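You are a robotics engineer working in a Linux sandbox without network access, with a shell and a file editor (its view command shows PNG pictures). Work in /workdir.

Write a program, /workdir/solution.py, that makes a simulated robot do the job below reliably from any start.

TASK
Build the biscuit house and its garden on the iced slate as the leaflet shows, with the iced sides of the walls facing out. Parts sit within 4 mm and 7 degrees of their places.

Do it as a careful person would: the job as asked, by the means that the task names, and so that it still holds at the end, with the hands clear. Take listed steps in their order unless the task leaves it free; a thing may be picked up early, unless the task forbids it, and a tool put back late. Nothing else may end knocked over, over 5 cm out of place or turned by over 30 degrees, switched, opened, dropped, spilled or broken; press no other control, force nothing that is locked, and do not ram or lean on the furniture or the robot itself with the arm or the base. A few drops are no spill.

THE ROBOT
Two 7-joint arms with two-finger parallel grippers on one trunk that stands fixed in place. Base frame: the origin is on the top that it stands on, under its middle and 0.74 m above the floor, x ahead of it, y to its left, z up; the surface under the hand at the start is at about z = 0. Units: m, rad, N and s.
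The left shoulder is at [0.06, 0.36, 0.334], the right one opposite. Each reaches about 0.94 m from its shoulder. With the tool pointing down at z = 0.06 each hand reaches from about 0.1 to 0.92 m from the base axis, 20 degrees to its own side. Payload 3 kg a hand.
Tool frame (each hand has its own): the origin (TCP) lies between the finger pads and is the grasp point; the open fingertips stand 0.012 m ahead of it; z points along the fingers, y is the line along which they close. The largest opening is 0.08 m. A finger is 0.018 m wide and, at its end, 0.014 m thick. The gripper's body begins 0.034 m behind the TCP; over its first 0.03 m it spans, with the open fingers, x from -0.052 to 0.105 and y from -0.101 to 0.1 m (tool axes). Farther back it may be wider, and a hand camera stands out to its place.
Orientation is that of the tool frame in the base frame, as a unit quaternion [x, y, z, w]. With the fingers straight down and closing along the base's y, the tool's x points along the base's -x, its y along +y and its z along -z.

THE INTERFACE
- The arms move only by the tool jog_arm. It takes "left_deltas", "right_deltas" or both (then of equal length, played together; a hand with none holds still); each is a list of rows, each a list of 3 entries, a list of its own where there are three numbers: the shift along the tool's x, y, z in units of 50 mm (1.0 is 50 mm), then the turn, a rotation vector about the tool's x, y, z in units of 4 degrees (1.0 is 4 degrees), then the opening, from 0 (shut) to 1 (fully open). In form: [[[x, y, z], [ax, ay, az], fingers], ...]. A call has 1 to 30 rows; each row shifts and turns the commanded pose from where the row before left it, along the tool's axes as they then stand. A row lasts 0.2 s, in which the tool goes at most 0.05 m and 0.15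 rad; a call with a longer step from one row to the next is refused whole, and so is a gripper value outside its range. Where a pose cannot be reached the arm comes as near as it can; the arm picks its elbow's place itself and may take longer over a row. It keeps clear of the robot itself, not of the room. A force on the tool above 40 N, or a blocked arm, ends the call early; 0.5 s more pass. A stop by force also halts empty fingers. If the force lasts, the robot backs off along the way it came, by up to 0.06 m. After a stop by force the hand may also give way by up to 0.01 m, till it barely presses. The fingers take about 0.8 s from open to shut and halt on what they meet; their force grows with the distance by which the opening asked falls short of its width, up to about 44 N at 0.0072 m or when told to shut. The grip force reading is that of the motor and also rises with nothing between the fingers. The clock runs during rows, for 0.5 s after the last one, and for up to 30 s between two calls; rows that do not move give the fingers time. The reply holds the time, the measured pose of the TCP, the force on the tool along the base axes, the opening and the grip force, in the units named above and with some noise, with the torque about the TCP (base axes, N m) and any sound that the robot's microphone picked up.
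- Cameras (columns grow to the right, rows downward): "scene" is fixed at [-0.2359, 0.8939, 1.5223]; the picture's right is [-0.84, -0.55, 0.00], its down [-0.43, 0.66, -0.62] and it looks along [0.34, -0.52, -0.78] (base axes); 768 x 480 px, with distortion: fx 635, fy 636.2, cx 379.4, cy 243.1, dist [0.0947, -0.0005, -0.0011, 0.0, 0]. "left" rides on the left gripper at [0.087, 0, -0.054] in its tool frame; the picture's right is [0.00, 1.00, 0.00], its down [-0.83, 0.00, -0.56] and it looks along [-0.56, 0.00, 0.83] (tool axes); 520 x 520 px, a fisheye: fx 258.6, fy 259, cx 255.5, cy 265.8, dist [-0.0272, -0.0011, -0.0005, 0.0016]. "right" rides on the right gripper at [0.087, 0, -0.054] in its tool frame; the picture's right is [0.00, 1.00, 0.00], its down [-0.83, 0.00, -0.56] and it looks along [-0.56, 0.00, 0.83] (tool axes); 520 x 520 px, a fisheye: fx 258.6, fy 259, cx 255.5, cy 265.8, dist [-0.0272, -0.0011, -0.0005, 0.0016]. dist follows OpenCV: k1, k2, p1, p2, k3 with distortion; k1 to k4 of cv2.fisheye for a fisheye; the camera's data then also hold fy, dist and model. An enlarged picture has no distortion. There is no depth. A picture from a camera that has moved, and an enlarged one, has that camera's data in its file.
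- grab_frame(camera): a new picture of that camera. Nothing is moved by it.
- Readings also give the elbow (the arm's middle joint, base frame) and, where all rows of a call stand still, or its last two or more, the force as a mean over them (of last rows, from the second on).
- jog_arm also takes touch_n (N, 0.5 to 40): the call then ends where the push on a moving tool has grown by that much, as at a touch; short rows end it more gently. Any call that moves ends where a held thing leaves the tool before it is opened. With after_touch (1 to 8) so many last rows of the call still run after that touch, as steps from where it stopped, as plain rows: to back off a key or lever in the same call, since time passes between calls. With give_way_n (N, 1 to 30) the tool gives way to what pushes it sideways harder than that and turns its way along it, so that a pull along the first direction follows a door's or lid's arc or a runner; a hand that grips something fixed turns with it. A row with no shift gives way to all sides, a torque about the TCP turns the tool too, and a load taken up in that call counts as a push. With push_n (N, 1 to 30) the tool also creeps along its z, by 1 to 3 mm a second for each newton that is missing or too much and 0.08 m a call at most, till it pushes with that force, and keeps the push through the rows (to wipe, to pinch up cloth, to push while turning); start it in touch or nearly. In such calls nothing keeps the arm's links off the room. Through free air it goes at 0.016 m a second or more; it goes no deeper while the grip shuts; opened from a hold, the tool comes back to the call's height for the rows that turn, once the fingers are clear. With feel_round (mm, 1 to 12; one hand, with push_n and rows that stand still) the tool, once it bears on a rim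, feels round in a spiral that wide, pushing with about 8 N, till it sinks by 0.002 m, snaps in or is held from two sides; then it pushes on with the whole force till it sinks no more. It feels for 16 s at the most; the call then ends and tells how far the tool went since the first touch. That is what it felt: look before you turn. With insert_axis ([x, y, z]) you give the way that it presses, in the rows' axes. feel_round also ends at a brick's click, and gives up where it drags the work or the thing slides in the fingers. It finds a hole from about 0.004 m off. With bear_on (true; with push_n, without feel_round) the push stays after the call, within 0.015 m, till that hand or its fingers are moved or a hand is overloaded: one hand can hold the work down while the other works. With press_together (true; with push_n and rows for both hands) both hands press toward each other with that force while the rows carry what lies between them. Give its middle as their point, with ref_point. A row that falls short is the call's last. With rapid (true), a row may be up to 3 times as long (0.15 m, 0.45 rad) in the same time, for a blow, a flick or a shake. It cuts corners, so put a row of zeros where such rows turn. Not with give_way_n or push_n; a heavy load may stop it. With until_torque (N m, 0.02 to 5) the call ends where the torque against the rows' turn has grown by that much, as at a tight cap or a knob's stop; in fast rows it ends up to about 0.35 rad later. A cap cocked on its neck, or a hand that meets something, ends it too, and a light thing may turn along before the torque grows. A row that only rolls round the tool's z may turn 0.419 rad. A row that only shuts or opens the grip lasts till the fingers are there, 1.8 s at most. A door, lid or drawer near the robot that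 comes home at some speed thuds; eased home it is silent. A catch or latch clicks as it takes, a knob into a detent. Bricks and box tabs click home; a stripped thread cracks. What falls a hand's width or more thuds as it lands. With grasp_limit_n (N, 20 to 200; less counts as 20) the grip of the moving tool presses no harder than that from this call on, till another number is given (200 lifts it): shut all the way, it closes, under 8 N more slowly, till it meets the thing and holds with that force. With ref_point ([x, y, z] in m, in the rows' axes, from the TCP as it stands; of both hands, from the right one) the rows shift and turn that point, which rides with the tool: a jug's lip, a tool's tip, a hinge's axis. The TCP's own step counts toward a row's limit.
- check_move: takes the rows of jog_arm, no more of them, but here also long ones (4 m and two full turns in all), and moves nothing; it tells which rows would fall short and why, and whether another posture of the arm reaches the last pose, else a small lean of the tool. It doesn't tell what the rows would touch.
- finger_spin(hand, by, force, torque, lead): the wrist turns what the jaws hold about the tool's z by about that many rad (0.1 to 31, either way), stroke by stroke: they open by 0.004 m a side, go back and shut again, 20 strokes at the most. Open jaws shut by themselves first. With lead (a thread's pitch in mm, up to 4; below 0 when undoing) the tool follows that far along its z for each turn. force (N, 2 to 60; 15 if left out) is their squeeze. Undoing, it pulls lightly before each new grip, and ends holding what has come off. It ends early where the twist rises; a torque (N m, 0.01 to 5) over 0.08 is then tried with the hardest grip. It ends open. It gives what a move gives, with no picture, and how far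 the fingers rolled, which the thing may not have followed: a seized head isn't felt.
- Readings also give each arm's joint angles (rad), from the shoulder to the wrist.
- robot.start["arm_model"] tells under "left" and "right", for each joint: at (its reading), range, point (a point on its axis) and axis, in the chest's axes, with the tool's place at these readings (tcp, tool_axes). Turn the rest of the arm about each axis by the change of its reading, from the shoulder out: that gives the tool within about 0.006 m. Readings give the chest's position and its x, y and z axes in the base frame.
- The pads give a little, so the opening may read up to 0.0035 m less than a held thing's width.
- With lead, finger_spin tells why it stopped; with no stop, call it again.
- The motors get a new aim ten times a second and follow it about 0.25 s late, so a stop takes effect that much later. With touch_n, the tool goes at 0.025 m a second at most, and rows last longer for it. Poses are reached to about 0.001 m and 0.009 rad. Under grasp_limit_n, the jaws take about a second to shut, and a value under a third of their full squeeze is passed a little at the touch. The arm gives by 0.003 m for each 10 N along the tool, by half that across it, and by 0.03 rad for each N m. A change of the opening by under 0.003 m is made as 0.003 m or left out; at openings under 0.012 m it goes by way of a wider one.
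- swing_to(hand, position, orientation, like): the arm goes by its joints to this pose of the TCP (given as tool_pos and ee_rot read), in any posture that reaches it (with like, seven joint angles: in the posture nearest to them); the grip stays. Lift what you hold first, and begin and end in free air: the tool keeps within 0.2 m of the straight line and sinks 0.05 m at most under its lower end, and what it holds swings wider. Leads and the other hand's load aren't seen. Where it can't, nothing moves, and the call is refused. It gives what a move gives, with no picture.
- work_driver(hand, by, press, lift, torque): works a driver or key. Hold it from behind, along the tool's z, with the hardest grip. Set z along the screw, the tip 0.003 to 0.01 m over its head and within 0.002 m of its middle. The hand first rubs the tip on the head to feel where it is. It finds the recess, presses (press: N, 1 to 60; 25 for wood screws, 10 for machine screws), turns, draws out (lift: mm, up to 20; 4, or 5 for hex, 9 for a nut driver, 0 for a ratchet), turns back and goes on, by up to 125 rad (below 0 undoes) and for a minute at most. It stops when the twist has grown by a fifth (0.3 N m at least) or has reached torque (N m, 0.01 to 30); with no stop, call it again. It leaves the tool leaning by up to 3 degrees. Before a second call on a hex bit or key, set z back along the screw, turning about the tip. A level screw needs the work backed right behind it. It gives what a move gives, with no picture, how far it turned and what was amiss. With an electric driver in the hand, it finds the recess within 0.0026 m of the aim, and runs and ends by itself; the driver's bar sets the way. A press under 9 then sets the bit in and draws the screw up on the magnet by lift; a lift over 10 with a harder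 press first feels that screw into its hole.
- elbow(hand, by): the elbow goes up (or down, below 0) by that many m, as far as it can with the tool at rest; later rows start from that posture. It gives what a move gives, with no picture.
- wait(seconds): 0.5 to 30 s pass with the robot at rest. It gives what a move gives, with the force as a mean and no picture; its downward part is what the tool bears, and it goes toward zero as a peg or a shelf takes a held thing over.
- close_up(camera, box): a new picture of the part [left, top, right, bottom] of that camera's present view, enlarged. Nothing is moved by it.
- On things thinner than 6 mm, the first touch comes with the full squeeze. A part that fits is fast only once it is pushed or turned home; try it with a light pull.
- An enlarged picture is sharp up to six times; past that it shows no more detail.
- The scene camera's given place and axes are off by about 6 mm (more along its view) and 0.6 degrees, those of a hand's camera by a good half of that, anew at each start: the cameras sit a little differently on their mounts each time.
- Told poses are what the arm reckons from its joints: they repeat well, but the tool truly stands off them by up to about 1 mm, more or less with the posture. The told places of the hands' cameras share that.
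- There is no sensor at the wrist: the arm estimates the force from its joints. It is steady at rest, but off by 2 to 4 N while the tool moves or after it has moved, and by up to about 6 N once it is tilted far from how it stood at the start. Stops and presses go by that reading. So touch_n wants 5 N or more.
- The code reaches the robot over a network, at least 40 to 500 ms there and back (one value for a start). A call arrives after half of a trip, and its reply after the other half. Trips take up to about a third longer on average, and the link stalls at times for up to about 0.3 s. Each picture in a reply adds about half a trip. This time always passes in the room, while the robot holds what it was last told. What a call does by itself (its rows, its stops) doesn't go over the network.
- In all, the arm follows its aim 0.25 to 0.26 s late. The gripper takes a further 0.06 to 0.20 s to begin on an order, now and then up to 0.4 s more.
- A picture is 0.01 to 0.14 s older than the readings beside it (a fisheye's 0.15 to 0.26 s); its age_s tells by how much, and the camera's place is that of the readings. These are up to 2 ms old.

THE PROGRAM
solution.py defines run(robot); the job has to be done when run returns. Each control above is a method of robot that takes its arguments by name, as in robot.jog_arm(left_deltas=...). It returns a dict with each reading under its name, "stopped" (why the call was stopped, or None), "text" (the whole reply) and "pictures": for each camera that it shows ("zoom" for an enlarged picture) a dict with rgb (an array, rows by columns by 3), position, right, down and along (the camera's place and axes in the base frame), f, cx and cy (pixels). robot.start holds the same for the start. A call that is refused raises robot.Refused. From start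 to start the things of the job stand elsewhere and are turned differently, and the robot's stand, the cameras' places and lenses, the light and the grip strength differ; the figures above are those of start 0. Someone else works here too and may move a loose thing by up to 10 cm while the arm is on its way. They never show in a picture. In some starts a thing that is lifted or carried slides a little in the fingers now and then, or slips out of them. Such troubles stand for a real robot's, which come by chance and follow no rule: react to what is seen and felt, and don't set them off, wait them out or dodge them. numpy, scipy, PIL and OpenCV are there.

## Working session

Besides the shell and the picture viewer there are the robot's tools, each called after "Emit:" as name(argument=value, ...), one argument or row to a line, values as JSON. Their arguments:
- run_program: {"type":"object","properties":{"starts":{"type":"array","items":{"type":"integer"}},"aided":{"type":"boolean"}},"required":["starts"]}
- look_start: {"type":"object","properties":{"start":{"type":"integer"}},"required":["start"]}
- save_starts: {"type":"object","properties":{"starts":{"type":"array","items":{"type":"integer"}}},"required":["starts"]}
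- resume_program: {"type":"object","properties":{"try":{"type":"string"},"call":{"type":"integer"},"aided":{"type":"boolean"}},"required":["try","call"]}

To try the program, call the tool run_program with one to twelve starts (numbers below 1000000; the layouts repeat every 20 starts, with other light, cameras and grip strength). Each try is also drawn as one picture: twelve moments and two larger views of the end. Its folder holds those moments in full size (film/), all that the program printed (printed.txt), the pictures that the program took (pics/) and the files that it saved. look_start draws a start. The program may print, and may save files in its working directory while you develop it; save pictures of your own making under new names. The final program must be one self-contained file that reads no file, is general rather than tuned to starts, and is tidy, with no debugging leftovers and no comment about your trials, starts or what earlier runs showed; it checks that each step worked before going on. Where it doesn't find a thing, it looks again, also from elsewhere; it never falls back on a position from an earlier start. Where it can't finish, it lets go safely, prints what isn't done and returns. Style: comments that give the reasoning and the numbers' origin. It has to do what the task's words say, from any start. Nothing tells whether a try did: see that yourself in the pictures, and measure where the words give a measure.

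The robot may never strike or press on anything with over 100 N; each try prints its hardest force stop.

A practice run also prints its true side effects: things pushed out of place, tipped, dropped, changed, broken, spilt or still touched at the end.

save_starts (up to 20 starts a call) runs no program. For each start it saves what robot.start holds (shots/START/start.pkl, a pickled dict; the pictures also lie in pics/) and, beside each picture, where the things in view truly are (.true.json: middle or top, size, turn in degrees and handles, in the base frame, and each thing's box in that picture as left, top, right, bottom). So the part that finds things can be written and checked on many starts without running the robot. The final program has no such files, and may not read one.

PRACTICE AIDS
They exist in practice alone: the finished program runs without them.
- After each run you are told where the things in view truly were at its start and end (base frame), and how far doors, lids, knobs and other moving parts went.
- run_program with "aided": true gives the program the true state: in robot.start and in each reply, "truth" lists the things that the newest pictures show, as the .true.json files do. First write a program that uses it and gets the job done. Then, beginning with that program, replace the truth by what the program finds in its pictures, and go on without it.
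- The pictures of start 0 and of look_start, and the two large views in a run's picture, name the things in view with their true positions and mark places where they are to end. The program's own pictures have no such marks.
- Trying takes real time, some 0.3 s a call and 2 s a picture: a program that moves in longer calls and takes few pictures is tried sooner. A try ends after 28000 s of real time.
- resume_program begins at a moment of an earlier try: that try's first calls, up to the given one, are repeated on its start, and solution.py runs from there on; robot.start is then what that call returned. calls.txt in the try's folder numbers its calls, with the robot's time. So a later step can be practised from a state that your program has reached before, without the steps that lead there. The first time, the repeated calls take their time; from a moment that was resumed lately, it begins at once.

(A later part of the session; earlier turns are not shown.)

```bash
cd /workdir && cat src/i_grasps.py
```

```text
# ---------------------------------------------------------------- choosing a grasp

APPROACH = 0.06         # the hand looks at a part from so far above its grasp
FINGER_ROOMS = (0.005, 0.0), (0.003, 1.0)   # between an open pad and the part on the way to it, and its cost
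RELEASE_ROOM = 0.004    # the same, after letting go
# A hand that takes a part from the other comes from so far away, so wide open, and no nearer to it than this.
STAND_OFF, TAKING_GAP, HAND_ROOM = 0.08, 0.03, 0.018


def backed_off(tool, distance):
    """The tool lifted as steeply as it can be without moving along the line on which it closes."""
    return shift(*distance * unit(Z - tool[2, 1] * tool[:3, 1])) @ tool


def fingertip_depth(tool):
    """How far the lowest corner of a fingertip lies under the middle of the pads."""
    return -(PAD_END - PAD_MIDDLE) * tool[2, 2] + 0.009 * abs(tool[2, 0])


def slant_cost(tool):
    return 0.75 * math.acos(np.clip(-tool[2, 2], -1, 1)) ** 2 + 0.5 * tool[2, 1] ** 2


def star_drop(kind, grasp):
    """How far a star in this grasp has to slide down by itself, since the hand must stay 3.5 mm off the
    stick. A fall may turn the star and tilt the stick; the more the hand leans, the lower it gets."""
    drops = np.arange(0.0007, 0.02, 0.001)
    tops = np.outer(STICK_TOP - SOCKET_TOP - STARS.index(kind) * STAR_THICKNESS - drops, Z)
    return drops[np.argmax(HAND_BODY.at(grasp).distance(disc(tops[:, None], 0.004)).min(1) > 0.0035)]


def grasps(part, grips):
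    """The tool's poses in the part's frame, each with the width there and a cost for its slant."""
    kind, lies = part.kind, part.pose[2, 2] < 0.7
    floor = apply(part.pose, kind.mesh.points)[:, 2].min()
    for frame, width, cost in grips:
        for lean in np.radians(np.arange(-110, 120, 10)) if lies else kind.leans:
            pads = part.pose @ frame @ tool_down(0, lean)
            if not lies:    # a slanting fingertip reaches lower by its corner, so the grasp moves up
                pads = backed_off(pads, fingertip_depth(tool_down(0, lean)) - (PAD_END - PAD_MIDDLE))
            if pads[2, 2] < -0.5 and abs(pads[2, 1]) < 0.6:
                # The fingertips stay 2 mm off the floor. Beside a step they reach only 3 mm past the grip.
                least, most = max(0, floor + 0.002 - pads[2, 3] + fingertip_depth(pads)), fingertip_depth(pads) - 0.003
                for extra, rise in enumerate([least, most] if lies and most > least else [least]):
                    grasp = inv(part.pose) @ backed_off(pads, rise) @ shift(z=-PAD_MIDDLE)
                    fall = star_drop(kind, grasp) if kind in STARS else 0
                    yield grasp, width, cost + extra + slant_cost(pads) + 100 * fall


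def seated_grips(kind):
    """Once a star is on the stick, the palm may only get past that if the pads take two points at its side."""
    return kind.grips + [(frame @ shift(side * kind.radius / 2, 0, 0.004), width, 4.0) for side in (1, -1)
                         for frame, width, cost in kind.grips if kind in STARS and not cost]


def face_holds(kind):
    """A biscuit is taken by its faces, 13 mm in from any long edge. Each hold is a frame at the lowest
    corner of the fingertips, with z out of the biscuit, then the tool's lean, the width and a cost."""
    corners = kind.mesh.faces[1] * [1, 0, 1]
    for a, b in zip(corners, np.roll(corners, -1, 0)):
        for share, lean in itertools.product((0.25, 0.5, 0.75) if norm(b - a) > 0.03 else (), range(-30, 45, 15)):
            edge = shift(*a + share * (b - a)) @ turn(math.atan2(b[2] - a[2], a[0] - b[0]) * Y)
            yield edge @ shift(z=-0.0135), lean, 0.006, abs(share - 0.5)


def edge_holds(kind, face):
    """A biscuit is taken from over this face, 3 to 7 mm down its edges; the tool may be tilted. A wall is
    taken by its long edges. A gable is too wide for the jaws, but for the line from its foot to a hook's tip."""
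    foot, tip = (np.array([x, 0, z]) for x, z in (GABLE_OUTLINE[0], GABLE_OUTLINE[4]))
    lines = ([(x * X, x * X + 2 * WALL.middle) for x in np.linspace(-0.036, 0.036, 6)] if kind is WALL
             else [(foot * [end, 1, 1], tip * [end, 1, 1]) for end in (1, -1)])
    for (a, b), tilt, lean, depth in itertools.product(lines, np.radians([0, -7, 7, -15, 15]),
                                                       (0, -7, 7, -15, 15, -30, 30, -45, 45), (0.007, 0.0045, 0.003)):
        middle, width = shift(*(a + b) / 2) @ turn(math.asin(unit(b - a)[0]) * Y), norm(b - a)
        if kind is WALL or abs(lean) <= 15 and depth > 0.004:
            yield (middle @ face @ turn(tilt * X) @ shift(z=0.003 - depth - width / 2 * abs(tilt)), lean, width,
                   4 * abs(tilt) + 4 * shortfall(depth, 0.007))


def rim_grasps(part):
    """The grasps for a wall or gable that has fallen."""
    face = turn(-math.copysign(pi / 2, part.pose[2, 1]) * X)
    options = [*face_holds(part.kind), *edge_holds(part.kind, face)]
    for (frame, lean, width, cost), heading in itertools.product(options, around(2)):
        slant = turn(radians(lean) * Y) @ tool_down(heading)
        grasp = frame @ raised(slant, fingertip_depth(slant)) @ shift(z=-PAD_MIDDLE)
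        if (part.pose @ grasp)[2, 2] < -0.6:
            yield grasp, width, cost + slant_cost(part.pose @ grasp) + radians(abs(lean))


def any_grasps(part):
    return rim_grasps(part) if part.kind in PANELS and not part.is_upright else grasps(part, part.kind.grips)


def lying_flat(part):
    """The part's pose after its flat side, if it is a fallen panel, has been turned level."""
    normal = part.pose[:3, 1] * np.sign(part.pose[2, 1])
    tilt = unit(np.cross(normal, Z)) * math.acos(min(1.0, normal[2])) * (part.kind in PANELS)
    return turned(part.kind, part.pose, tilt @ part.pose[:3, :3])


def crowding(tools, gap, solids, own=Solids()):
    """What it costs to have the hand at these poses among the solids; infinite if it would touch.
    `own` is the part that lies between the fingers."""
    solids, cost = solids.near(tools[-1][:3, 3], 0.22), 0.0
    for skin, things, least, wanted in ((finger_skin(round(gap, 3)), solids, 0.001, 0.005),
                                        (BODY_SKIN, solids + own, 0.003, 0.015)):
        gaps = np.inf
        for tool in tools[::-1]:
            gaps = np.minimum(gaps, things.distances(apply(tool, skin)).min(1) - least)
            if gaps.min() < 0:
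                return np.inf
        cost += shortfall(gaps, wanted).sum()
    return cost


def column(scene, arm, tools, solids):
    """The cost and the postures for going down through these poses from above. It costs more where
    this arm has failed before, and on the other arm's side of the bench, since that one has to make way."""
    cost = max(0.0, -arm.side * tools[-1][1, 3] - 0.1) + sum(
        3 for failed, end in scene.dead_ends for tool in tools
        if failed is arm and is_within(apart(tool, end), (0.015, radians(18))))
    for extra, height in enumerate((TRAVEL_HEIGHT, LOW_TRAVEL_HEIGHT)):
        top = raised(tools[0], max(0.03, height - tools[0][2, 3]))
        chain = posture_chain(arm, [top] + tools, solids, arm.other.bodies(PARKING[-1]))
        if chain:
            return cost + chain[0] + 0.5 * extra, chain[1]
    return np.inf, None


class Plan:
    """Which arm takes a part how, and its postures, from the top down, at both ends of the move."""

    def __init__(self, arm, grasp, width, opening, taking, putting=None, sequel=None):
        self.arm, self.grasp, self.width, self.opening = arm, grasp, width, opening
        self.taking, self.putting, self.cost = taking, putting, None
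        self.sequel = sequel        # the other arm's plan, if the part is handed over


def cheapest(choices):
    """The best plan, or None. A choice is a cost with either a plan or further choices, whose costs
    add to it. The cheapest one is always followed up first, so most are never worked out."""
    heap, order = [(0.0, 0, choices)], itertools.count(1)
    while heap:
        cost, _, choice = heapq.heappop(heap)
        if isinstance(choice, Plan):
            choice.cost = cost
            return choice
        for extra, further in choice:
            if np.isfinite(extra):
                heapq.heappush(heap, (cost + extra, next(order), further))
    return None


def doubt(failures, arm, grasp):
    """An arm's grasp that has failed before is chosen less readily."""
    return sum(a is arm and is_within(apart(g, grasp), (0.006, radians(15))) for a, g in failures)


def holds(options):
    """Each grasp with each opening that the fingers may have on their way to it."""
    return ((cost + extra, (grasp, width, min(width + 2 * room, MAX_GAP)))
            for grasp, width, cost in options for room, extra in FINGER_ROOMS)


def plan_move(scene, arms, part, way, failures=(), options=None, held=None):
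    """The best plan to take the part and bring it along this way (in the base frame), or None.
    If it is `held` already (grasp and width), only the putting down is planned. With `options` for
    the grasp, the move doesn't turn the part."""
    strays = union(other.solids for other in scene.parts if other is not part and not other.place)
    if any(strays.distance(apply(pose, part.kind.skin)).min() < 0 for pose in way):
        return None
    solids, fixed, known = scene.solids(without=part) + scene.columns, scene.solids() + MAST, {}

    def once(function, *arguments, key):
        """Turning a round part at its place leads to the same poses again and again."""
        key = function, key[0], (key[1].round(4) + 0).tobytes()
        if key not in known:
            known[key] = function(*arguments)
        return known[key]

    def room_to_take(grasp, width, opening):
        taking = [backed_off(part.pose @ grasp, distance) for distance in (APPROACH, 0.025, 0)]
        yield crowding(taking[1:], opening, solids, part.solids), room_to_put(grasp, width, opening, taking[::2])

    def room_to_put(grasp, width, opening=None, taking=None):
        for angle in [0.0] if options else part.kind.turns:
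            putting = [pose @ turn(angle * Z) @ grasp for pose in way]
            cost = slant_cost(putting[-1]) + once(crowding, [backed_off(putting[-1], 0.025)] + putting[1:],
                                                  width + 2 * RELEASE_ROOM, solids, key=(None, putting[-1]))
            for arm in arms:
                yield (cost + doubt(failures, arm, grasp),
                       postures(arm, grasp, width, opening, taking, [putting[0], putting[-1]]))

    def postures(arm, grasp, width, opening, taking, putting):
        cost, first = once(column, scene, arm, taking, fixed, key=(arm, taking[-1])) if taking else (0.0, None)
        if np.isfinite(cost):
            extra, second = once(column, scene, arm, putting, fixed, key=(arm, putting[-1]))
            yield cost + extra, Plan(arm, grasp, width, opening, first, second)

    return cheapest(room_to_put(*held) if held else
                    ((cost, room_to_take(*hold)) for cost, hold in holds(options or grasps(part, part.kind.grips))))


def plan_handover(scene, arms, part, way, failures):
    """For a fallen wall or gable: the plan by which one hand picks it up (unless it has done so) and
    offers it to the other, whose sequel brings it along this way. Or None."""
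    kind, solids, fixed = part.kind, scene.solids(without=part) + scene.columns, scene.solids() + MAST
    sequels = [plan for grasp, width, _ in grasps(Part(kind, np.eye(4)), kind.grips) for arm in arms
               if not arm.load and (plan := plan_move(scene, [arm], part, way, held=(grasp, width)))]
    skins = np.array([apply(plan.grasp, np.r_[BODY_SKIN[::3], finger_skin(TAKING_GAP, 0.01)]) for plan in sequels])

    def room_to_take(grasp, width, opening):
        taking = [backed_off(part.pose @ grasp, distance) for distance in (APPROACH, 0.025, 0)]
        yield crowding(taking[1:], opening, solids, part.solids), partners((grasp, width, opening), taking[::2])

    def partners(hold, taking=None):
        gaps = (HAND_BODY + fingers(hold[2])).at(hold[0]).distance(skins).min(1) - HAND_ROOM
        costs = np.where(gaps > 0, 2 * shortfall(gaps, 0.02) + [plan.cost / 2 for plan in sequels], np.inf)
        for i in np.argsort(costs)[:4]:
            yield costs[i] + doubt(failures, sequels[i].arm.other, hold[0]), postures(hold, taking, sequels[i])

    def postures(hold, taking, sequel):
        giver = sequel.arm.other
        cost, first = column(scene, giver, taking, fixed) if taking else (0.0, None)
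        # The hands meet like a V, each with its wrist towards its own side.
        a, b, vee = hold[0][:3, 2], sequel.grasp[:3, 2], shift(*kind.middle)
        vee[:3, :3] = np.c_[unit(b - a), unit(np.cross(b, a)), -unit(a + b)]
        for x, y, yaw in itertools.product((0.36, 0.44), (0, -0.15, 0.15), np.radians([0, -30, 30, -60, 60])):
            pose = planar(x, y, TRAVEL_HEIGHT, giver.side * pi / 2 + yaw) @ inv(vee)
            yield (cost + abs(y) + abs(yaw)) / 2, meeting(Plan(giver, *hold, first), sequel, pose)

    def meeting(plan, sequel, pose):
        giver, taker, away = plan.arm, sequel.arm, shift(z=-STAND_OFF)
        offering = posture_chain(giver, [pose @ plan.grasp, pose @ plan.grasp @ away], fixed, taker.bodies(PARKING[-1]))
        taking = offering and posture_chain(taker, [pose @ sequel.grasp @ away, pose @ sequel.grasp], fixed,
                                            giver.bodies(offering[1][0]).beyond((pose @ plan.grasp)[:3, 3], 0.13))
        if taking and min(clearance(giver, offering[1], fixed).min(), clearance(taker, taking[1], fixed).min()) > 0.03:
            plan.putting = offering[1]
            plan.sequel = Plan(taker, sequel.grasp, sequel.width, TAKING_GAP, taking[1], sequel.putting)
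            yield (offering[0] + taking[0]) / 4, plan

    if not sequels:
        return None
    for arm in arms:
        if arm.load:
            return cheapest(partners((arm.grasp, arm.gap, arm.gap + 2 * RELEASE_ROOM)))
    # Only a hand whose palm is off the biscuit's middle leaves room for the other.
    return cheapest((cost, room_to_take(*hold)) for cost, hold in holds(rim_grasps(part))
                    if abs(apply(hold[0], -0.06 * Z)[0]) > 0.04 or hold[0][2, 2] > 0.5)


def plan_shove(scene, arms, part, least_gain):
    """For a part that lies where no hand fits round it: a plan to move it into the open with a
    fingertip, and the shift. The fingertip pushes from behind, as deep as the plan's width says, or
    (width 0) draws a flat part by its top. The hand slants so that the rest of it stays clear."""
    others, fixed, radius = scene.solids(without=part), scene.solids() + MAST, part.kind.radius
    solids, points = (others + scene.columns).near(part.middle, 0.35), apply(part.pose, part.kind.mesh.points)
    # A board or slate on whose edge the part leans is no obstacle: it slides up there.
    low = solids.above(points[:, 2].min() + 0.002)
    low = low.only(low.distances(points * [1, 1, 0] + 0.001 * Z).min(1) > 0) + low.above(ICING_TOP + 0.002)
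    tall = (others + MAST).above(0.06)
    normal = part.pose[:3, 2] if part.kind in STARS else part.pose[:3, 1] * (part.kind in (*PANELS, FENCE))
    flat = Part(part.kind, lying_flat(part))
    options = [(grasp, width) for grasp, width, cost in any_grasps(flat) if cost < 1.8]
    if not options:
        return None, None
    hands = np.array([apply(flat.pose @ grasp, np.r_[COARSE_BODY_SKIN, finger_skin(round(width + 0.006, 3), 0.05)])
                      for grasp, width in options[::len(options) // 60 + 1]])
    slants = []     # each with its lowest corner at the origin; a square fingertip pushes straightest
    for heading, lean, tilt in itertools.product(around(24), (0, 15, 30, 40, 50), range(-40, 50, 10)):
        slant, gap = tool_down(heading, radians(lean)) @ turn(radians(tilt) * X), MAX_GAP * bool(tilt)
        corners = apply(slant, finger_skin(gap))
        lowest = corners[corners[:, 2].argmin()]
        slants.append((shift(*-lowest) @ slant, gap, corners - lowest, slant_cost(slant) + abs(math.sin(2 * heading)) / 3))

    def openness(step):
        """Beyond 0.2 from the arms' columns, 0.11 from other tall things and 0.03 from low ones, a hand is
        free. It counts most if some grasps would fit."""
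        over = part.middle + step + 0.06 * Z
        return (min(0.2, scene.columns.distance(over)) + min(0.11, tall.distance(over))
                + min(0.03, low.distance(points + step).min())
                + 0.2 * np.sqrt(np.mean(low.distance(hands + step).min(1) > 0.003)))

    def gain(step):
        gaps = np.array([low.distances(points + share * step).min(1) for share in np.linspace(0, 1, 12)])
        end = part.middle + step
        if (gaps < np.minimum(gaps[0], 0.002) - 0.001).any() or end[1] + 2 * radius > scene.left_edge:
            return -np.inf
        return openness(step) - at_first - 0.3 * norm(step) - 0.04 * (scene.floor(end) < scene.floor(part.middle))

    def spots(step):
        forward = unit(step)
        along, aside = ((points - part.middle) @ axis for axis in (forward, np.cross(Z, forward)))
        for side in (0, 1, -1):
            # Pressed ahead of its middle, a part trails behind the fingertip instead of swerving.
            for ahead in (0.4, 0.6) if abs(normal[2]) > 0.95 else ():
                offset = apply(turn(0.8 * side * Z), ahead * min(along.max(), aside.max()) * forward)
                top = ((points - part.middle) @ normal).max() - offset @ normal / normal[2]
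                yield ahead + abs(side) / 2, touches(step, part.middle + offset + top * Z, 0)
            if (strip := np.abs(aside - 0.3 * side * radius) < 0.005).any():
                rear = points[strip & (along < along[strip].min() + 0.004)]
                for depth in (0.012, 0.006, 0.004):
                    spot = np.r_[rear[:, :2].mean(0), rear[:, 2].max()] - 0.007 * forward
                    yield 10 * norm(step) + abs(side) + shortfall(depth, 0.012), touches(step, spot, depth)

    def touches(step, spot, depth):
        frame = planar(*spot, math.atan2(step[1], step[0]))
        for slant, gap, corners, cost in slants if solids.distance(spot - depth * Z) > 0.001 else ():
            tip = corners[corners[:, 2] < depth + 0.0005]
            x, y, _ = tip[tip[:, 0] > tip[:, 0].max() - 0.001].mean(0) if depth else tip.mean(0)
            yield cost, room(frame @ shift(-x, -y, -depth) @ slant, step, depth, gap)

    def room(tool, step, depth, gap):
        tools = [raised(tool, APPROACH)] + [shift(*share * step) @ tool for share in np.linspace(0, 1, 8)]
        if solids.distance(apply(tool, COARSE_BODY_SKIN)).min() > 0.003 \
                and part.solids.distance(apply(tool, finger_skin(gap))).min() > (0.002 if depth else -0.002):
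            yield crowding(tools, gap, solids), postures(tools[:2] + tools[-1:], depth, gap)

    def postures(tools, depth, gap):
        for arm in arms:
            cost, chain = column(scene, arm, tools, fixed)
            yield cost, Plan(arm, inv(part.pose) @ tools[1], depth, gap, chain)

    at_first = openness(np.zeros(3))
    ways = [step for length in (0.03, 0.06, 0.10, 0.15)
            for step in sorted((length * level(heading) for heading in around(24)), key=gain)[-3:]]
    for step in sorted(ways, key=gain, reverse=True):
        if gain(step) > least_gain and (plan := cheapest(spots(step))):
            return plan, step
    return None, None
```

```bash
cd /workdir && cat src/j_looking.py
```

```text
# ---------------------------------------------------------------- looking

SLATE_CORNERS = lattice([-SLATE_HALF[0], SLATE_HALF[0]], [-SLATE_HALF[1], SLATE_HALF[1]], [0, ICING_TOP])
# The directions from which the left hand surveys its half of the bench; the right one mirrors them:
# target x and y, heading and pitch in degrees, distance.
OVERVIEW = (0.33, 0.0, -30, 78, 0.42)
BENCH_VIEWS = [(0.42, 0.27, 0, 58, 0.34), (0.36, 0.30, 90, 68, 0.36), (0.28, 0.40, -175, 72, 0.36),
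               (0.38, 0.38, -80, 72, 0.36)]
GOOD_FIT, POOR_FIT = 0.33, 0.2      # see quality()
# What to expect of the slate in a view, given another one: each posture has its own error.
BETWEEN_POSTURES = [0.002, 0.002, 0.001, radians(0.15), radians(0.15), radians(0.3)]
# The pads fix a part along the line on which they close; it may slide and swivel between them.
IN_THE_FINGERS = [0.003, 0.001, 0.002, 0.02, 0.1, 0.04]
STAR_GIVE = 0.03        # the share by which a star may be narrower, along that line and across it


def alike(kind):
    """Until their icing has been looked at, the two gables are alike."""
    return DOOR_GABLE if kind is WINDOW_GABLE else kind


def slate_rims(slate):
    """The piped rims of grooves and sockets, which hide the foot of a part."""
    return SLATE_SOLIDS.at(slate).only(slice(1, None))


def swivelled(arm, degrees, pivot=PAD_END - 0.003):
    """The poses of the part in this hand after it has swivelled between the pads."""
    return [arm.pose @ shift(z=pivot) @ turn(radians(a) * Y) @ shift(z=-pivot) @ inv(arm.grasp) for a in degrees]


def fit_held(kind, pose, pads, own, watched, slate, solids, looseness=1.0):
    """Fits a held part and the slate together, in the holding hand's view and the other one's.
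    `slate` is as the other hand sees it. Gives the poses of both as the holding arm reckons, and
    how well the views agree with the part's."""
    spreads = np.array(BETWEEN_POSTURES + IN_THE_FINGERS + [STAR_GIVE if kind in STARS else 1e-6] * 2)
    if kind in STARS + [TIP]:
        spreads[11] = 0.15
    elif kind.colours == "biscuit":     # gripped by its faces, it lies flat on the pads
        spreads[[9, 11]] = 0.004
    spreads[6:12] *= looseness
    in_pads, hiding = inv(pads) @ pose, solids + slate_rims(slate)

    def poses(numbers):
        axes = turn(-yaw_of(inv(in_pads) @ turn(pi / 2 * Z)) * Z)
        squeezed = inv(axes) @ np.diag([*1 + numbers[12:], 1, 1]) @ axes
        S, P = slate @ nudge(numbers[:6]), pads @ nudge(numbers[6:12]) @ in_pads @ squeezed
        return S, P, slate @ inv(S) @ P

    def match(numbers, reach):
        S, P, seen = poses(numbers)
        return [match_slate(own, S, reach, solids + kind.solids.at(P)), match_part(kind, P, own, reach, hiding),
                match_part(kind, seen, watched, reach, hiding)]

    offset = inv(slate) @ fit_slate(own, slate, solids + kind.solids.at(pose))[0]
    numbers = np.r_[offset[:3, 3], rotvec_of(offset), np.zeros(8)]
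    numbers[6:] = best_guess(match(numbers, 0.007)[1:], lambda six: poses(np.r_[numbers[:6], six])[1:], spreads[6:])
    for reach in (0.002, 0.0013, 0.001):
        matches = match(numbers, reach)
        numbers = solve(lambda u: np.concatenate([softened(m.misses(T)) for m, T in zip(matches, poses(u))]),
                        spreads, numbers)
    S, P, seen = poses(numbers)
    note("  held", [(len(m.points), float(round(agreement([m], T), 2))) for m, T in zip(matches, (S, P, seen))],
         (numbers * np.array([1000] * 3 + [57.3] * 3 + [1000] * 3 + [57.3] * 3 + [100] * 2)).round(1).tolist())
    weights = [min(len(m.points), 20) + 1 for m in matches[1:]]     # a view may show next to nothing of it
    return S, poses(np.r_[numbers[:12], 0, 0])[1], np.average([agreement(matches[1:2], P), agreement(matches[2:], seen)],
                                                             weights=weights)


class Lookout:
    """Takes the pictures that tell where things are, and keeps the scene up to date."""

    def __init__(self, arms, pilot):
        self.arms, self.pilot, self.scene = arms, pilot, pilot.scene
        self.is_watched = False

    def aim(self, arm, target, heading, pitch, distance):
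        """Brings the camera to see the target from about this direction (in degrees)."""
        choices = [(abs(swerve) / 60 + steeper / 12 + 12 * farther,
                    viewpoint(arm, target, radians(heading + swerve), radians(pitch + steeper), distance + farther))
                   for swerve in (0, 15, -15, 30, -30, 60, -60) for steeper in (0, 8, 16) for farther in (0, 0.05)]
        arm.open_wide()
        if not self.pilot.go_to_one_of(arm, choices):
            return False
        arm.rest()
        return True

    def overview(self, arm):
        x, y, heading, pitch, distance = OVERVIEW
        if not self.aim(arm, np.array([x, y, 0]), heading * arm.side, pitch, distance):
            raise Trouble("the %s hand can't get over the bench" % arm.hand)
        return arm.snap()

    def bench_views(self, arm, swerve=0):
        views = []
        for x, y, heading, pitch, distance in BENCH_VIEWS:
            target = np.array([x, y * arm.side, 0])
            if self.aim(arm, target, (heading + swerve) * arm.side, pitch, distance):
                views += [arm.snap(), arm.snap(disc(target, 0.17))]
        return views

    def calibrate(self, arm):
        """Calibrates the arm's camera on the slate; gives its views of the bench. Where the
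        close views don't agree, the slate was moved in between, and it starts anew."""
        for _ in range(3):
            wide = self.overview(arm)
            slate = spot_slate(wide)
            close = [arm.snap(disc(slate[:3, 3], 0.15)) for heading in (-130, -40, 50)
                     if self.aim(arm, slate[:3, 3], heading * arm.side, 76, 0.33)]
            views = [wide] + self.bench_views(arm)
            slate = calibrate(arm.eye, close + views[:1] + views[1::2], slate)
            agreed = [agreement([match_slate(view, slate, 0.0015, Solids())], slate) for view in close]
            note("calibrated", arm.hand, np.round(agreed, 2), slate[:3, 3].round(4), round(math.degrees(yaw_of(slate)), 2))
            if len(agreed) > 1 and min(agreed) > 0.4:
                arm.eye.white, self.scene.slate = white_of(close, slate), slate
                return views
        raise Trouble("the slate was not found")

    def free_arms(self):
        return [arm for arm in self.arms if not arm.load]

    def all_bench_views(self, swerve=0):
        return [view for arm in self.free_arms() for view in self.bench_views(arm, swerve)]

    def survey(self, places, views):
        """Finds the boards and the parts for these places anew: where they were before, anywhere
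        on the bench, fallen in any way, and at last with more pictures from other sides."""
        scene = self.scene
        scene.read_bench(views)
        before = [part for part in scene.parts if not part.place]
        scene.parts = [part for part in scene.parts if part.place]
        missing, found = [alike(place.kind) for place in places], []

        def look(least, *candidates):
            for part in scene.find(missing, itertools.chain(*candidates), views, least):
                missing.remove(part.kind)
                found.append(part)

        look(GOOD_FIT, [(alike(part.kind), [slightly_turned(part.kind, part.pose)]) for part in before]
             or scene.likely_stances(missing, views))
        look(0.8 * GOOD_FIT, scene.likely_stances(missing, views), scene.fallen_stances(missing, views))
        if missing:
            views = views + self.all_bench_views(45)
            look(0.85 * POOR_FIT, scene.likely_stances(missing, views), scene.fallen_stances(missing, views),
                 [(alike(p.kind), [slightly_turned(p.kind, scene.slate @ p.pose)]) for p in places[:3]])
        redness = {part: self.face_out(part, views) for part in found if part.kind in (DOOR_GABLE, WALL)}
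        gables = sorted((part for part in redness if part.kind is DOOR_GABLE), key=redness.get)
        wanted = [place.kind for place in places]
        if WINDOW_GABLE in wanted and gables and (DOOR_GABLE not in wanted or redness[gables[0]] < 0.05):
            gables[0].kind = WINDOW_GABLE

    def face_out(self, part, views):
        """Turns a biscuit's frame so that the icing is on its -y side; gives the share of red there."""
        solids = self.scene.part_solids(part)
        shares, heights = decoration(part, views, solids)
        for side in (1, -1):
            arm = max(self.free_arms(), key=lambda arm: arm.side * part.middle[1])
            if np.ptp(shares.sum(1)) < 0.04 and self.aim(arm, part.middle, math.degrees(yaw_of(part.pose)) + 90 * side,
                                                         50, 0.26):
                views = views + [arm.snap(disc(part.middle, 0.08))]
                shares, heights = decoration(part, views, solids)
        note("icing", part.kind.name, shares.round(3).tolist(), (1000 * heights.ravel()).round(1))
        # Where it lies bare side up, the icing is underneath. A wall's windows are above its middle.
        front = np.argmax(shares.sum(1) + 0.025 * part.pose[2, 1] * np.array([0.5, -0.5]))
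        part.pose = part.pose @ turn(front * pi * Z)
        if part.kind is WALL and not part.is_upright and heights[front] < 0:
            part.pose = turned(WALL, part.pose, pi * Y)
        return shares[:, 1].max()

    def confirm(self, arm, part):
        """Measures a part from just above its grasp; tells whether it is still there."""
        kind = part.kind
        view = arm.snap(apply(part.pose, kind.mesh.points))
        solids = self.scene.part_solids(part) + kind.rack_under(part.pose) + self.scene.room.grown(-0.006)
        pose = search(kind, slightly_turned(kind, slid(kind, part.pose, [view], solids)),
                      lattice(steps(0.004, 0.002), steps(0.004, 0.002), [0]), [view], solids)[1]
        tilt = 0.02 if part.is_upright else 0.1
        # That search can't tell how the tip's fine ribs are turned, nor one star of the tree from the next.
        guesses = (slightly_turned(kind, pose) if kind is TIP else [pose]) + [part.pose] * bool(part.place)
        pose, agreed = max((refine(kind, guess, [view], [0.002, 0.002, 0.0005, tilt, tilt, 0.1], solids)
                            for guess in guesses), key=lambda fit: fit[1])
        rating = agreed / 2 if part.place else quality(kind, pose, agreed, [view], solids)
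        note(" confirm", kind.name, round(rating, 2), round(agreed, 2), show(inv(part.pose) @ pose))
        keep("confirm", kind, pose, [view], solids)
        if rating > POOR_FIT:
            self.scene.lay(part, pose)
        return rating > POOR_FIT

    def post_watcher(self, arm, goal, postures):
        """Brings the other hand's camera to where it sees a part at its goal, and the slate,
        from another side than the holding hand's camera does."""
        watcher, target = arm.other, goal.middle
        tool = arm.kinematics.forward(postures[-1])[0][0]
        own_sight = unit(target - (tool @ arm.eye.mount)[:3, 3])
        hiding = self.scene.part_solids() + self.scene.room.above(0.03) + arm.bodies(postures[-1]) + MAST
        skin = apply(goal.pose, goal.kind.skin)
        rim = apply(self.scene.slate, slate_edges(Z)[0][::8])
        choices = []
        for heading, pitch, distance in itertools.product(around(18), (22, 30, 40, 52), (0.32, 0.40, 0.50, 0.62)):
            pose = viewpoint(watcher, target, heading, radians(pitch), distance)
            camera = (pose @ watcher.eye.mount)[:3, 3]
            across = norm(np.cross(own_sight, unit(target - camera)))
            seen = (1 - hiding.hide(camera, skin).mean()) * (1 - hiding.hide(camera, rim).mean())
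            cramped = 10 * max(0, 0.2 - pose[0, 3])         # beside the mast
            choices.append((5 * (1 - seen * across) + 3 * distance + abs(pitch - 30) / 100 + cramped, pose))
        watcher.open_wide()
        self.is_watched = self.pilot.go_to_one_of(watcher, choices, union(arm.bodies(joints) for joints in postures))
        note(" watcher", self.is_watched, show(inv(shift(*target)) @ shift(*watcher.pose[:3, 3])))
        watcher.rest()

    def both_views(self, arm, part):
        """The hand's own view and the watcher's, with the slate as the watcher sees it. Where the
        other hand has found no place to watch from, the own camera stands in for it."""
        scene, watcher = self.scene, arm.other if self.is_watched else arm
        watched = watcher.snap(np.r_[apply(scene.slate, SLATE_CORNERS), apply(part.pose, part.kind.skin)])
        slate, agreed = fit_slate(watched, scene.slate, scene.part_solids(part) + part.solids)
        note("  slate", round(agreed, 2), show(inv(scene.slate) @ slate))
        if agreed < 0.35:
            keep("lost", part.kind, scene.slate, [watched], scene.part_solids(part) + part.solids)
            raise Trouble("the slate is not where it was")
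        return arm.snap(), watched, slate

    def gauge(self, arm, is_known=True):
        """Measures where the part sits in the fingers, and where the slate is as this arm reckons.
        Gives both views, brought into line with that. Near its place much of the part is hidden,
        so a grasp that is known already gives way only to a fit that is clearly better."""
        part, kind = arm.load, arm.load.kind
        part.pose, pads = arm.pose @ inv(arm.grasp), arm.pose @ shift(z=PAD_MIDDLE)
        own, watched, seen_slate = self.both_views(arm, part)
        solids = self.scene.part_solids()

        def fit(guess, looseness, best=(None, None, -1)):
            new = fit_held(kind, guess, pads, own, watched, seen_slate, solids, looseness)
            return new if new[2] > best[2] + 0.07 else best

        best = fit(part.pose, 0.25) if is_known else fit(slid(kind, part.pose, [own, watched], solids), 1)
        if is_known and best[2] < 0.85:
            best = fit(part.pose, 1, best)
        if best[2] < 0.65:
            # It may have slid, swivelled between the pads or, as a star, turned round its axis.
            poses = [pose @ turn(radians(angle) * Z) for pose in swivelled(arm, range(-30, 31, 6), PAD_MIDDLE)
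                     for angle in ((-15, 0, 15, 30) if kind in STARS else (0,))]
            shifts = lattice(steps(0.009, 0.003), [0], np.arange(-0.006, 0.016, 0.003)) @ pads[:3, :3].T
            best = fit(search(kind, poses, shifts, [own, watched], solids + slate_rims(seen_slate))[1], 1, best)
        slate, pose, agreed = best
        if agreed < 0.35 and arm.squeeze < FIRM:
            arm.lose()
        watched.told = slate @ inv(seen_slate) @ watched.told
        keep("gauge", kind, pose, [own, watched], solids + slate_rims(slate))
        self.scene.set_slate(slate)
        if agreed > 0.3:
            part.pose, arm.grasp = pose, inv(pose) @ arm.pose
        return [own, watched]

    def offered(self, giver):
        """The pose of the biscuit in this hand as the other arm sees and reckons it, and that arm's view."""
        kind, view = giver.load.kind, giver.other.snap()
        pose, agreed = max((refine(kind, guess, [view], [0.003] * 3 + [0.015] * 3, Solids())
                            for guess in swivelled(giver, range(-9, 10, 3))), key=lambda fit: fit[1])
        note(" offered", round(agreed, 2), show(giver.grasp @ inv(giver.pose) @ pose))
        keep("offered", kind, pose, [view], Solids())
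        return pose, view

    def gauge_aloft(self, arm):
        """Measures a wall that is held by its edges, which shows its face to the hand's own camera."""
        view, tips = arm.snap(), arm.pose @ shift(z=PAD_END - 0.003)
        guess = search(WALL, swivelled(arm, range(-32, 33, 4)), np.zeros((1, 3)), [view], Solids())[1]
        pose, agreed = refine(WALL, guess, [view], [0.003, 0.002, 0.002, 0.1, 0.15, 0.15], Solids(), frame=tips)
        note(" aloft", round(agreed, 2), show(inv(tips) @ pose @ arm.grasp @ inv(arm.pose) @ tips))
        keep("aloft", WALL, pose, [view], Solids())
        if agreed > 0.4:
            arm.grasp = inv(pose) @ arm.pose

    def is_upside_down(self, arm):
        """Has the other hand look under the wall in this one, for the height of its windows."""
        pose = arm.pose @ inv(arm.grasp)
        self.aim(arm.other, apply(pose, WALL.middle), math.degrees(math.atan2(pose[1, 1], pose[0, 1])), 15, 0.28)
        pose, view = self.offered(arm)
        note(" underneath", decoration(Part(WALL, pose), [view], Solids()))
        return decoration(Part(WALL, pose), [view], Solids())[1][0] < 0

    def remeasure(self, part, place, views):
        """Fits a part at its place; tells whether it is there. Much of it is hidden there, so the fit
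        starts from what the place allows: in a slot, a part can only lean."""
        kind, solids = part.kind, self.scene.part_solids(part) + slate_rims(self.scene.slate)
        seat = slid(kind, nearest_turn(kind, part.pose, self.scene.slate @ place.pose), views, solids)
        spreads = [0.001, 0.0005, 0.0007, 0.04, 0.02, 0.01] if place.is_slot else [0.0015, 0.0015, 0.001, 0.02, 0.02, 0.08]
        spreads[5] *= 2 if kind in STARS else 1
        pose, agreed = refine(kind, seat, views, spreads, solids, frame=seat @ shift(z=0.005))
        if agreed < 0.8:
            loose = refine(kind, part.pose, views, [0.005] * 3 + [0.1, 0.1, 0.25], solids)
            note("  loose", round(agreed, 2), round(loose[1], 2), show(inv(seat) @ loose[0]))
            pose, agreed = loose if loose[1] > agreed + 0.15 else (pose, agreed)
        note(" remeasure", kind.name, round(agreed, 2), show(inv(seat) @ pose))
        keep("remeasure%d" % (1000 * place.pose[0, 3]), kind, pose, views, solids)
        if agreed > 0.4:
            part.pose = pose
        return agreed > 0.4

    def measure_trunk(self, views, solids):
        """Follows the stick, which has 7 degrees of play in its socket. Its height is left free: in a
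        single view, an error in that would pass for a lean."""
        stick, pivot = self.scene.trunk(), self.scene.slate @ shift(*SOCKET, (SEAT + SOCKET_TOP) / 2)
        solids = solids + self.scene.part_solids(stick) + SLATE_SOLIDS.at(self.scene.slate)
        leans = [pivot @ turn(lean) @ shift(z=(SEAT - SOCKET_TOP) / 2)
                 for lean in lattice(steps(0.12, 0.02), steps(0.12, 0.02), [0]) if norm(lean) < 0.14]
        old, new = (refine(STICK, guess, views, [0.0003, 0.0003, 0.003, 0.02, 0.02, 1e-6], solids, frame=pivot)
                    for guess in (max(leans, key=lambda pose: pose[:3, 2] @ stick.pose[:3, 2]),
                                  search(STICK, leans, np.zeros((1, 3)), views, solids)[1]))
        pose, agreed = new if new[1] > old[1] + 0.15 else old
        keep("stick", STICK, pose, views, solids)
        note(" stick", round(agreed, 2), (1000 * apply(inv(pivot) @ pose, (STICK_TOP - SEAT) * Z)).round(1))
        if agreed > 0.4:
            stick.pose = pose

    def inspect(self, arm, part, place):
        """Measures a part that this hand has just let go of; tells whether it is there."""
        own, watched, slate = self.both_views(arm, part)
        watched.told = self.scene.slate @ inv(slate) @ watched.told
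        if part.kind in STARS:
            self.measure_trunk([own, watched], Solids())
        return self.remeasure(part, place, [own, watched])

    def slate_views(self):
        """Close views of the slate from several sides, all brought into line with its pose in the
        scene. If they don't show it where it was, it is looked for from above."""
        scene, arms = self.scene, self.free_arms()
        for _ in range(3):
            fits, corners = [], apply(scene.slate, np.r_[SLATE_CORNERS, SLATE_CORNERS * [0.8, 0.8, 8]])
            for arm, heading in itertools.product(arms, (-130, -40, 30)[:4 - len(arms)]):
                if self.aim(arm, apply(scene.slate, 0.04 * Z), heading * arm.side, 52, 0.33):
                    view = arm.snap(corners)
                    fits.append((view, *fit_slate(view, scene.slate, scene.part_solids())))
            note(" slate views", [round(fit[2], 2) for fit in fits])
            fits = [fit for fit in fits if fit[2] > 0.5]
            if len(fits) > 1:
                scene.set_slate(planar(*np.mean([fit[1][:2, 3] for fit in fits], 0), 0, yaw_of(fits[0][1])))
                for view, slate, _ in fits:
                    view.told = scene.slate @ inv(slate) @ view.told
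                return [fit[0] for fit in fits]
            view = self.overview(arms[0])
            scene.set_slate(spot_slate(view))
            scene.set_slate(fit_slate(view, scene.slate, scene.part_solids())[0])
        raise Trouble("the slate was not found")
```

```bash
cd /workdir && cat dev/lg.py; grep -n "TROUBLE\|PLAN\|SHOVE\|STAGE" runs/052_start169/log.txt | tail -22 | cut -c1-200
```

```text
import sys,re,glob
f=glob.glob('/workdir/runs/%s_start%s/log.txt'%tuple(sys.argv[1].split(':')))[0]
a,b=(int(x) for x in sys.argv[2:4]) if len(sys.argv)>3 else (0,99999)
drop=sys.argv[4] if len(sys.argv)>4 else ' fit |  slate |icing|felt|^ *\\d+ stopped'
last=None;n=0
for l in open(f):
    m=re.match(r' *(\d+) ',l)
    if m and not a<=int(m[1])<=b: continue
    if re.search(drop,l): continue
    if '!!' in l:
        l=re.sub(r'head pan, ?tilt: \[.*?\]( \| )?','',l)
        l=re.sub(r"(left|right) joints allow a turn about the tool's z of: \[.*?\]( \| )?",'',l)
        if re.search(r'(left|right) +F ',l): continue
        l=re.sub(r'; the commanded pose.*?(?= F |$)','',l).replace('the force on the tool changed by as much as was asked','touch').replace('jog_arm ','')
        l=re.sub(r'stopped in (row \d+) \(\w+ hand\)',r'\1',l)
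    l=re.sub(r' +',' ',l.rstrip()).replace(', ',',').replace('-0.0,','0,').replace('0.0,','0,')
    k=l.split(' ',2)[-1] if l.startswith(' ') else l.split(' ',1)[-1]
    if k==last: n+=1;continue
    if n: print('   x%d'%(n+1))
    last=k;n=0;print(l[:230])
110: 229 PLAN roof right 0.41 [1.7 -0.0 23.4 -0.0 -150.0 -0.0]
127: 273 PLAN roof right 0.44 [0.6 -0.6 22.4 -63.5 -153.3 -8.4]
162: 379 PLAN wafer roll left 2.09 [1.9 0.0 18.5 -0.0 -140.0 0.0]
178: 420 PLAN wafer roll left 1.99 [0.9 -1.9 17.7 2.5 -159.4 -13.9]
182: 443 PLAN wafer roll left 4.43 [13.7 0.0 18.4 -0.0 -140.0 0.0]
186: 454 PLAN wafer roll left 2.01 [0.9 -1.9 17.7 2.5 -159.4 -13.9]
190: 467 PLAN wafer roll left 2.57 [13.7 -0.0 18.4 0.0 -140.0 -0.0]
194: 480 PLAN wafer roll left 1.67 [1.2 -0.0 18.4 0.0 -150.0 0.0]
205: 512 TROUBLE the wafer roll slipped out of the fingers
240: 564 PLAN wafer roll left 2.12 [13.2 0.0 18.3 0.0 -150.0 0.0]
260: 626 PLAN chocolate stick right 0.23 [0.5 0.3 62.9 44.1 -164.5 3.9]
265: 639 TROUBLE the chocolate stick slipped out of the fingers
298: 690 STAGE chocolate stick left 3.98 [0.31 0.28 0.01] [12.0 -0.0 58.7 -147.4 0.0 103.2]
304: 713 SHOVE chocolate stick left 1.74 [0.058 0.016 0.   ] [255.7 248.3 38.0 -66.1 -123.4 -14.9] 0.08
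339: 770 SHOVE chocolate stick left 2.16 [ 0.016 -0.058  0.   ] [298.0 371.3 43.9 12.3 -146.2 -20.5] 0.08
372: 825 SHOVE chocolate stick left 1.22 [ 0.029 -0.008  0.   ] [310.1 282.3 29.0 -19.6 -148.9 -5.3] 0.0
397: 881 PLAN chocolate stick right 5.44 [12.0 -0.0 60.4 -163.1 0.0 76.1]
401: 889 TROUBLE the way to the chocolate stick is blocked
425: 941 PLAN chocolate stick right 5.81 [13.0 -0.0 60.2 -163.1 0.0 76.1]
428: 949 TROUBLE the way to the chocolate stick is blocked
452:1001 PLAN chocolate stick right 5.89 [12.8 0.0 60.1 -163.1 0.0 76.1]
454:1009 TROUBLE the way to the chocolate stick is blocked
```

```bash
cd /workdir && python dev/lg.py 052:169 880 892; python dev/lg.py 052:169 941 950;  python dev/lg.py 052:169 1001 1010; sed -n '880,890p' runs/052_start169/trace.txt | cut -c1-330; python dev/lg.py 052:169 370 515 ' fit |  slate |icing|felt|held|remeas|loose|JUDGE|slate views'
```

```text
 881 == FILL chocolate stick clock 1622.7 real 1983
 881 == FILL chocolate stick clock 1622.7 real 1986
 881 PLAN chocolate stick right 5.44 [12.0 -0.0 60.4 -163.1 0.0 76.1]
 886 !! right right hand out of reach,approached as far as the arm can: row 4 (row 4: joint 7 at its end (1 is at the shoulder); short by 0.007 m and 0.122 rad) F [-0.1,-2.6,0.9] gap 0.0181
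 887 !! right right hand out of reach,approached as far as the arm can: row 5 (row 5: joint 7 at its end (1 is at the shoulder); short by 0.003 m and 0.052 rad) F [-0.5,-0.5,1.7] gap 0.0181
 888 !! right right hand out of reach,approached as far as the arm can: row 3 (row 3: joint 7 at its end (1 is at the shoulder); short by 0.004 m and 0.052 rad) F [-0.6,-1.6,2.3] gap 0.0181
 889 TROUBLE the way to the chocolate stick is blocked
 941 == FILL chocolate stick clock 1737.0 real 2096
 941 == FILL chocolate stick clock 1737.0 real 2099
 941 PLAN chocolate stick right 5.81 [13.0 -0.0 60.2 -163.1 0.0 76.1]
 946 !! right right hand out of reach,approached as far as the arm can: row 4 (row 4: joint 7 at its end (1 is at the shoulder); short by 0.007 m and 0.14 rad) F [-0.6,-2.2,1.4] gap 0.0181
 947 !! right right hand out of reach,approached as far as the arm can: row 6 (row 6: joint 7 at its end (1 is at the shoulder); short by 0.004 m and 0.052 rad) F [-1.4,-1.0,2.0] gap 0.0181
 949 TROUBLE the way to the chocolate stick is blocked
1001 == FILL chocolate stick clock 1856.2 real 2216
1001 == FILL chocolate stick clock 1856.2 real 2219
1001 PLAN chocolate stick right 5.89 [12.8 0.0 60.1 -163.1 0.0 76.1]
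1006 !! right right hand out of reach,approached as far as the arm can: row 4 (row 4: joint 7 at its end (1 is at the shoulder); short by 0.006 m and 0.122 rad) F [-0.1,-1.5,2.4] gap 0.0185
1009 TROUBLE the way to the chocolate stick is blocked
1010 CAP
1010 END real 2253 cpu 326 MB 470
881 1622.7 1978 close_up right [374.4 -404.6 288.9 -115.7 137.8 0.0] [ 0.051 -0.71  -0.195  2.824 -0.147  1.021 -1.417] None 0.0799 None 
882 1637.3 2000 swing_to left [342.6 753.6 405.4 16.3 -178.1 -4.3] [-0.792 -0.25  -0.127  2.157 -0.084  1.211 -0.703] [-0.8245 -0.2535 -0.0975  2.162  -0.074   1.209  -0.7075] 0.0799 [0.2, -1.5, -0.3] []
883 1640.3 2002 swing_to left [-19.6 986.3 455.9 -134.2 117.9 2.5] [-1.648  0.202 -0.058  1.497  0.012  1.405 -0.003] [-1.7  0.2  0.   1.5  0.   1.4  0. ] 0.0799 [1.0, 0.0, 0.5] []
884 1643.5 2004 swing_to right [498.9 -86.7 307.3 1.5 167.9 28.2] [ 0.449 -0.185  0.079  2.445  0.38   0.592  0.262] [ 0.4819 -0.1853  0.0462  2.4469  0.3714  0.5877  0.2682] 0.0799 [1.2, -1.8, 1.3] []
885 1646.6 2007 swing_to right [346.2 251.3 239.7 -109.3 -100.8 -38.5] [0.927 0.339 0.272 2.068 0.904 0.159 1.948] [0.9128 0.3395 0.2875 2.0699 0.8898 0.1544 1.9534] 0.0799 [-0.3, -1.6, 2.4] []
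886 1648.5 2008 jog_arm right [345.2 256.9 221.6 -129.1 -81.9 -46.1] [ 2.152  0.703 -1.014  1.984  1.55   0.356  2.073] None 0.0181 [-0.1, -2.6, 0.9] ['right hand out of reach, approached as far as the arm can: row 4 (row 4: joint 7 at its end (1 is at the shoulder); short by 0.007 m and 0.122 rad)']
887 1650.2 2009 jog_arm right [345.8 256.5 219.1 -130.2 -78.4 -48.1] [ 2.086  0.656 -0.916  1.981  1.557  0.257  2.066] None 0.0181 [-0.5, -0.5, 1.7] ['right hand out of reach, approached as far as the arm can: row 5 (row 5: joint 7 at its end (1 is at the shoulder); short by 0.003 m and 0.052 rad)']
888 1651.4 2010 jog_arm right [345.3 256.2 219.0 -131.2 -74.9 -50.3] [ 2.11   0.681 -0.93   1.976  1.623  0.227  2.065] None 0.0181 [-0.6, -1.6, 2.3] ['right hand out of reach, approached as far as the arm can: row 3 (row 3: joint 7 at its end (1 is at the shoulder); short by 0.004 m and 0.052 rad)']
889 1654.3 2012 jog_arm right [342.2 251.5 205.7 -140.8 -59.7 -54.9] [ 1.368  0.574 -0.014  1.731  1.984 -0.379  1.564] None 0.0181 [-0.2, -1.6, 2.1] []
890 1656.8 2014 swing_to right [620.3 -93.8 442.6 84.8 134.8 75.4] [ 0.421 -0.113  0.002  2.162  0.993  0.469  0.777] [ 0.434  -0.113  -0.007   2.1655  0.992   0.4605  0.782 ] 0.0181 [-0.7, -1.0, 2.8] []
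891 1659.3 2016 swing_to right [340.8 -513.9 402.5 44.1 172.2 -0.7] [-0.496 -0.798 -0.005  2.601 -0.002  1.3    0.002] [-0.5 -0.8  0.   2.6  0.   1.3  0. ] 0.0181 [0.1, -0.5, 0.4] []
 371 pinch 0.0155 0.0159 0.2
 373 pinch 0.0145 0.0141 0.1
 375 pinch 0.0135 0.0141 0.0
 375 grip 0.0141 0.014 [0.6 -0.0 0.4 -0.2 0.2 0.2]
 379 == FILL wafer roll clock 624.2 real 746
 379 PLAN wafer roll left 2.09 [1.9 0.0 18.5 -0.0 -140.0 0.0]
 386 exact 0 [ 0. -0. -0.1 -0.1]
 388 confirm wafer roll 0.75 0.95 [-55.4 -0.0 -0.1 -2.8 -0.6 -0.3]
 388 == FILL wafer roll clock 640.2 real 762
 388 DRAW left 1.97 0.055 [57.3 0.0 18.1 0.0 -130.0 0.0]
 397 exact 1 [ 0. -0. -0.1 -0.1]
 399 confirm wafer roll 0.58 0.84 [5.2 2.6 0.2 13.6 -2.2 0.2]
 399 == FILL wafer roll clock 664.5 real 790
 399 DRAW left 1.86 0.055 [57.7 -0.0 18.1 -0.0 -130.0 -0.0]
 406 exact 0 [ 0. -0. -0.1 -0.1]
 408 confirm wafer roll 0.6 0.83 [-2.0 -0.5 -0.4 0.0 -0.1 0.0]
 412 pinch 0.0155 0.0155 0.0
 414 pinch 0.0145 0.0144 0.0
 416 pinch 0.0135 0.0137 0.3
 416 grip 0.0137 0.014 [0.0 -0.2 0.6 0.1 0.0 0.1]
 420 == FILL wafer roll clock 705.5 real 828
 420 PLAN wafer roll left 1.99 [0.9 -1.9 17.7 2.5 -159.4 -13.9]
 441 exact 7 [ 0. -0. -0.1 -0.1]
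 443 confirm wafer roll 0.63 0.87 [-51.1 -0.4 0.4 6.6 1.6 -0.3]
 443 == FILL wafer roll clock 750.4 real 864
 443 PLAN wafer roll left 4.43 [13.7 0.0 18.4 -0.0 -140.0 0.0]
 452 exact 1 [ 0. -0. -0.1 -0.1]
 454 confirm wafer roll 0.72 0.95 [49.4 1.1 0.0 -0.2 -1.1 0.4]
 454 == FILL wafer roll clock 770.7 real 881
 454 PLAN wafer roll left 2.01 [0.9 -1.9 17.7 2.5 -159.4 -13.9]
 465 exact 2 [ 0. -0. -0.1 -0.1]
 467 confirm wafer roll 0.63 0.9 [-27.0 -0.3 0.5 8.7 1.4 -0.6]
 467 == FILL wafer roll clock 796.3 real 902
 467 PLAN wafer roll left 2.57 [13.7 -0.0 18.4 0.0 -140.0 -0.0]
 478 exact 2 [ 0. -0. -0.1 -0.1]
 480 confirm wafer roll 0.74 0.99 [27.2 3.0 0.0 13.3 0.7 0.4]
 480 == FILL wafer roll clock 820.7 real 921
 480 PLAN wafer roll left 1.67 [1.2 -0.0 18.4 0.0 -150.0 0.0]
 489 exact 1 [ 0. -0. -0.1 -0.1]
 491 confirm wafer roll 0.58 0.86 [-3.8 -1.7 0.7 -15.6 0.8 0.1]
 497 pinch 0.0155 0.0155 0.0
 499 pinch 0.0145 0.0144 0.0
 501 pinch 0.0135 0.0133 0.0
 501 grip 0.0133 0.014 [0.2 -0.5 -0.6 0.1 -0.2 0.2]
 509 watcher True [195.7 -0.5 109.6 0.0 0.0 0.0]
 512 TROUBLE the wafer roll slipped out of the fingers
```

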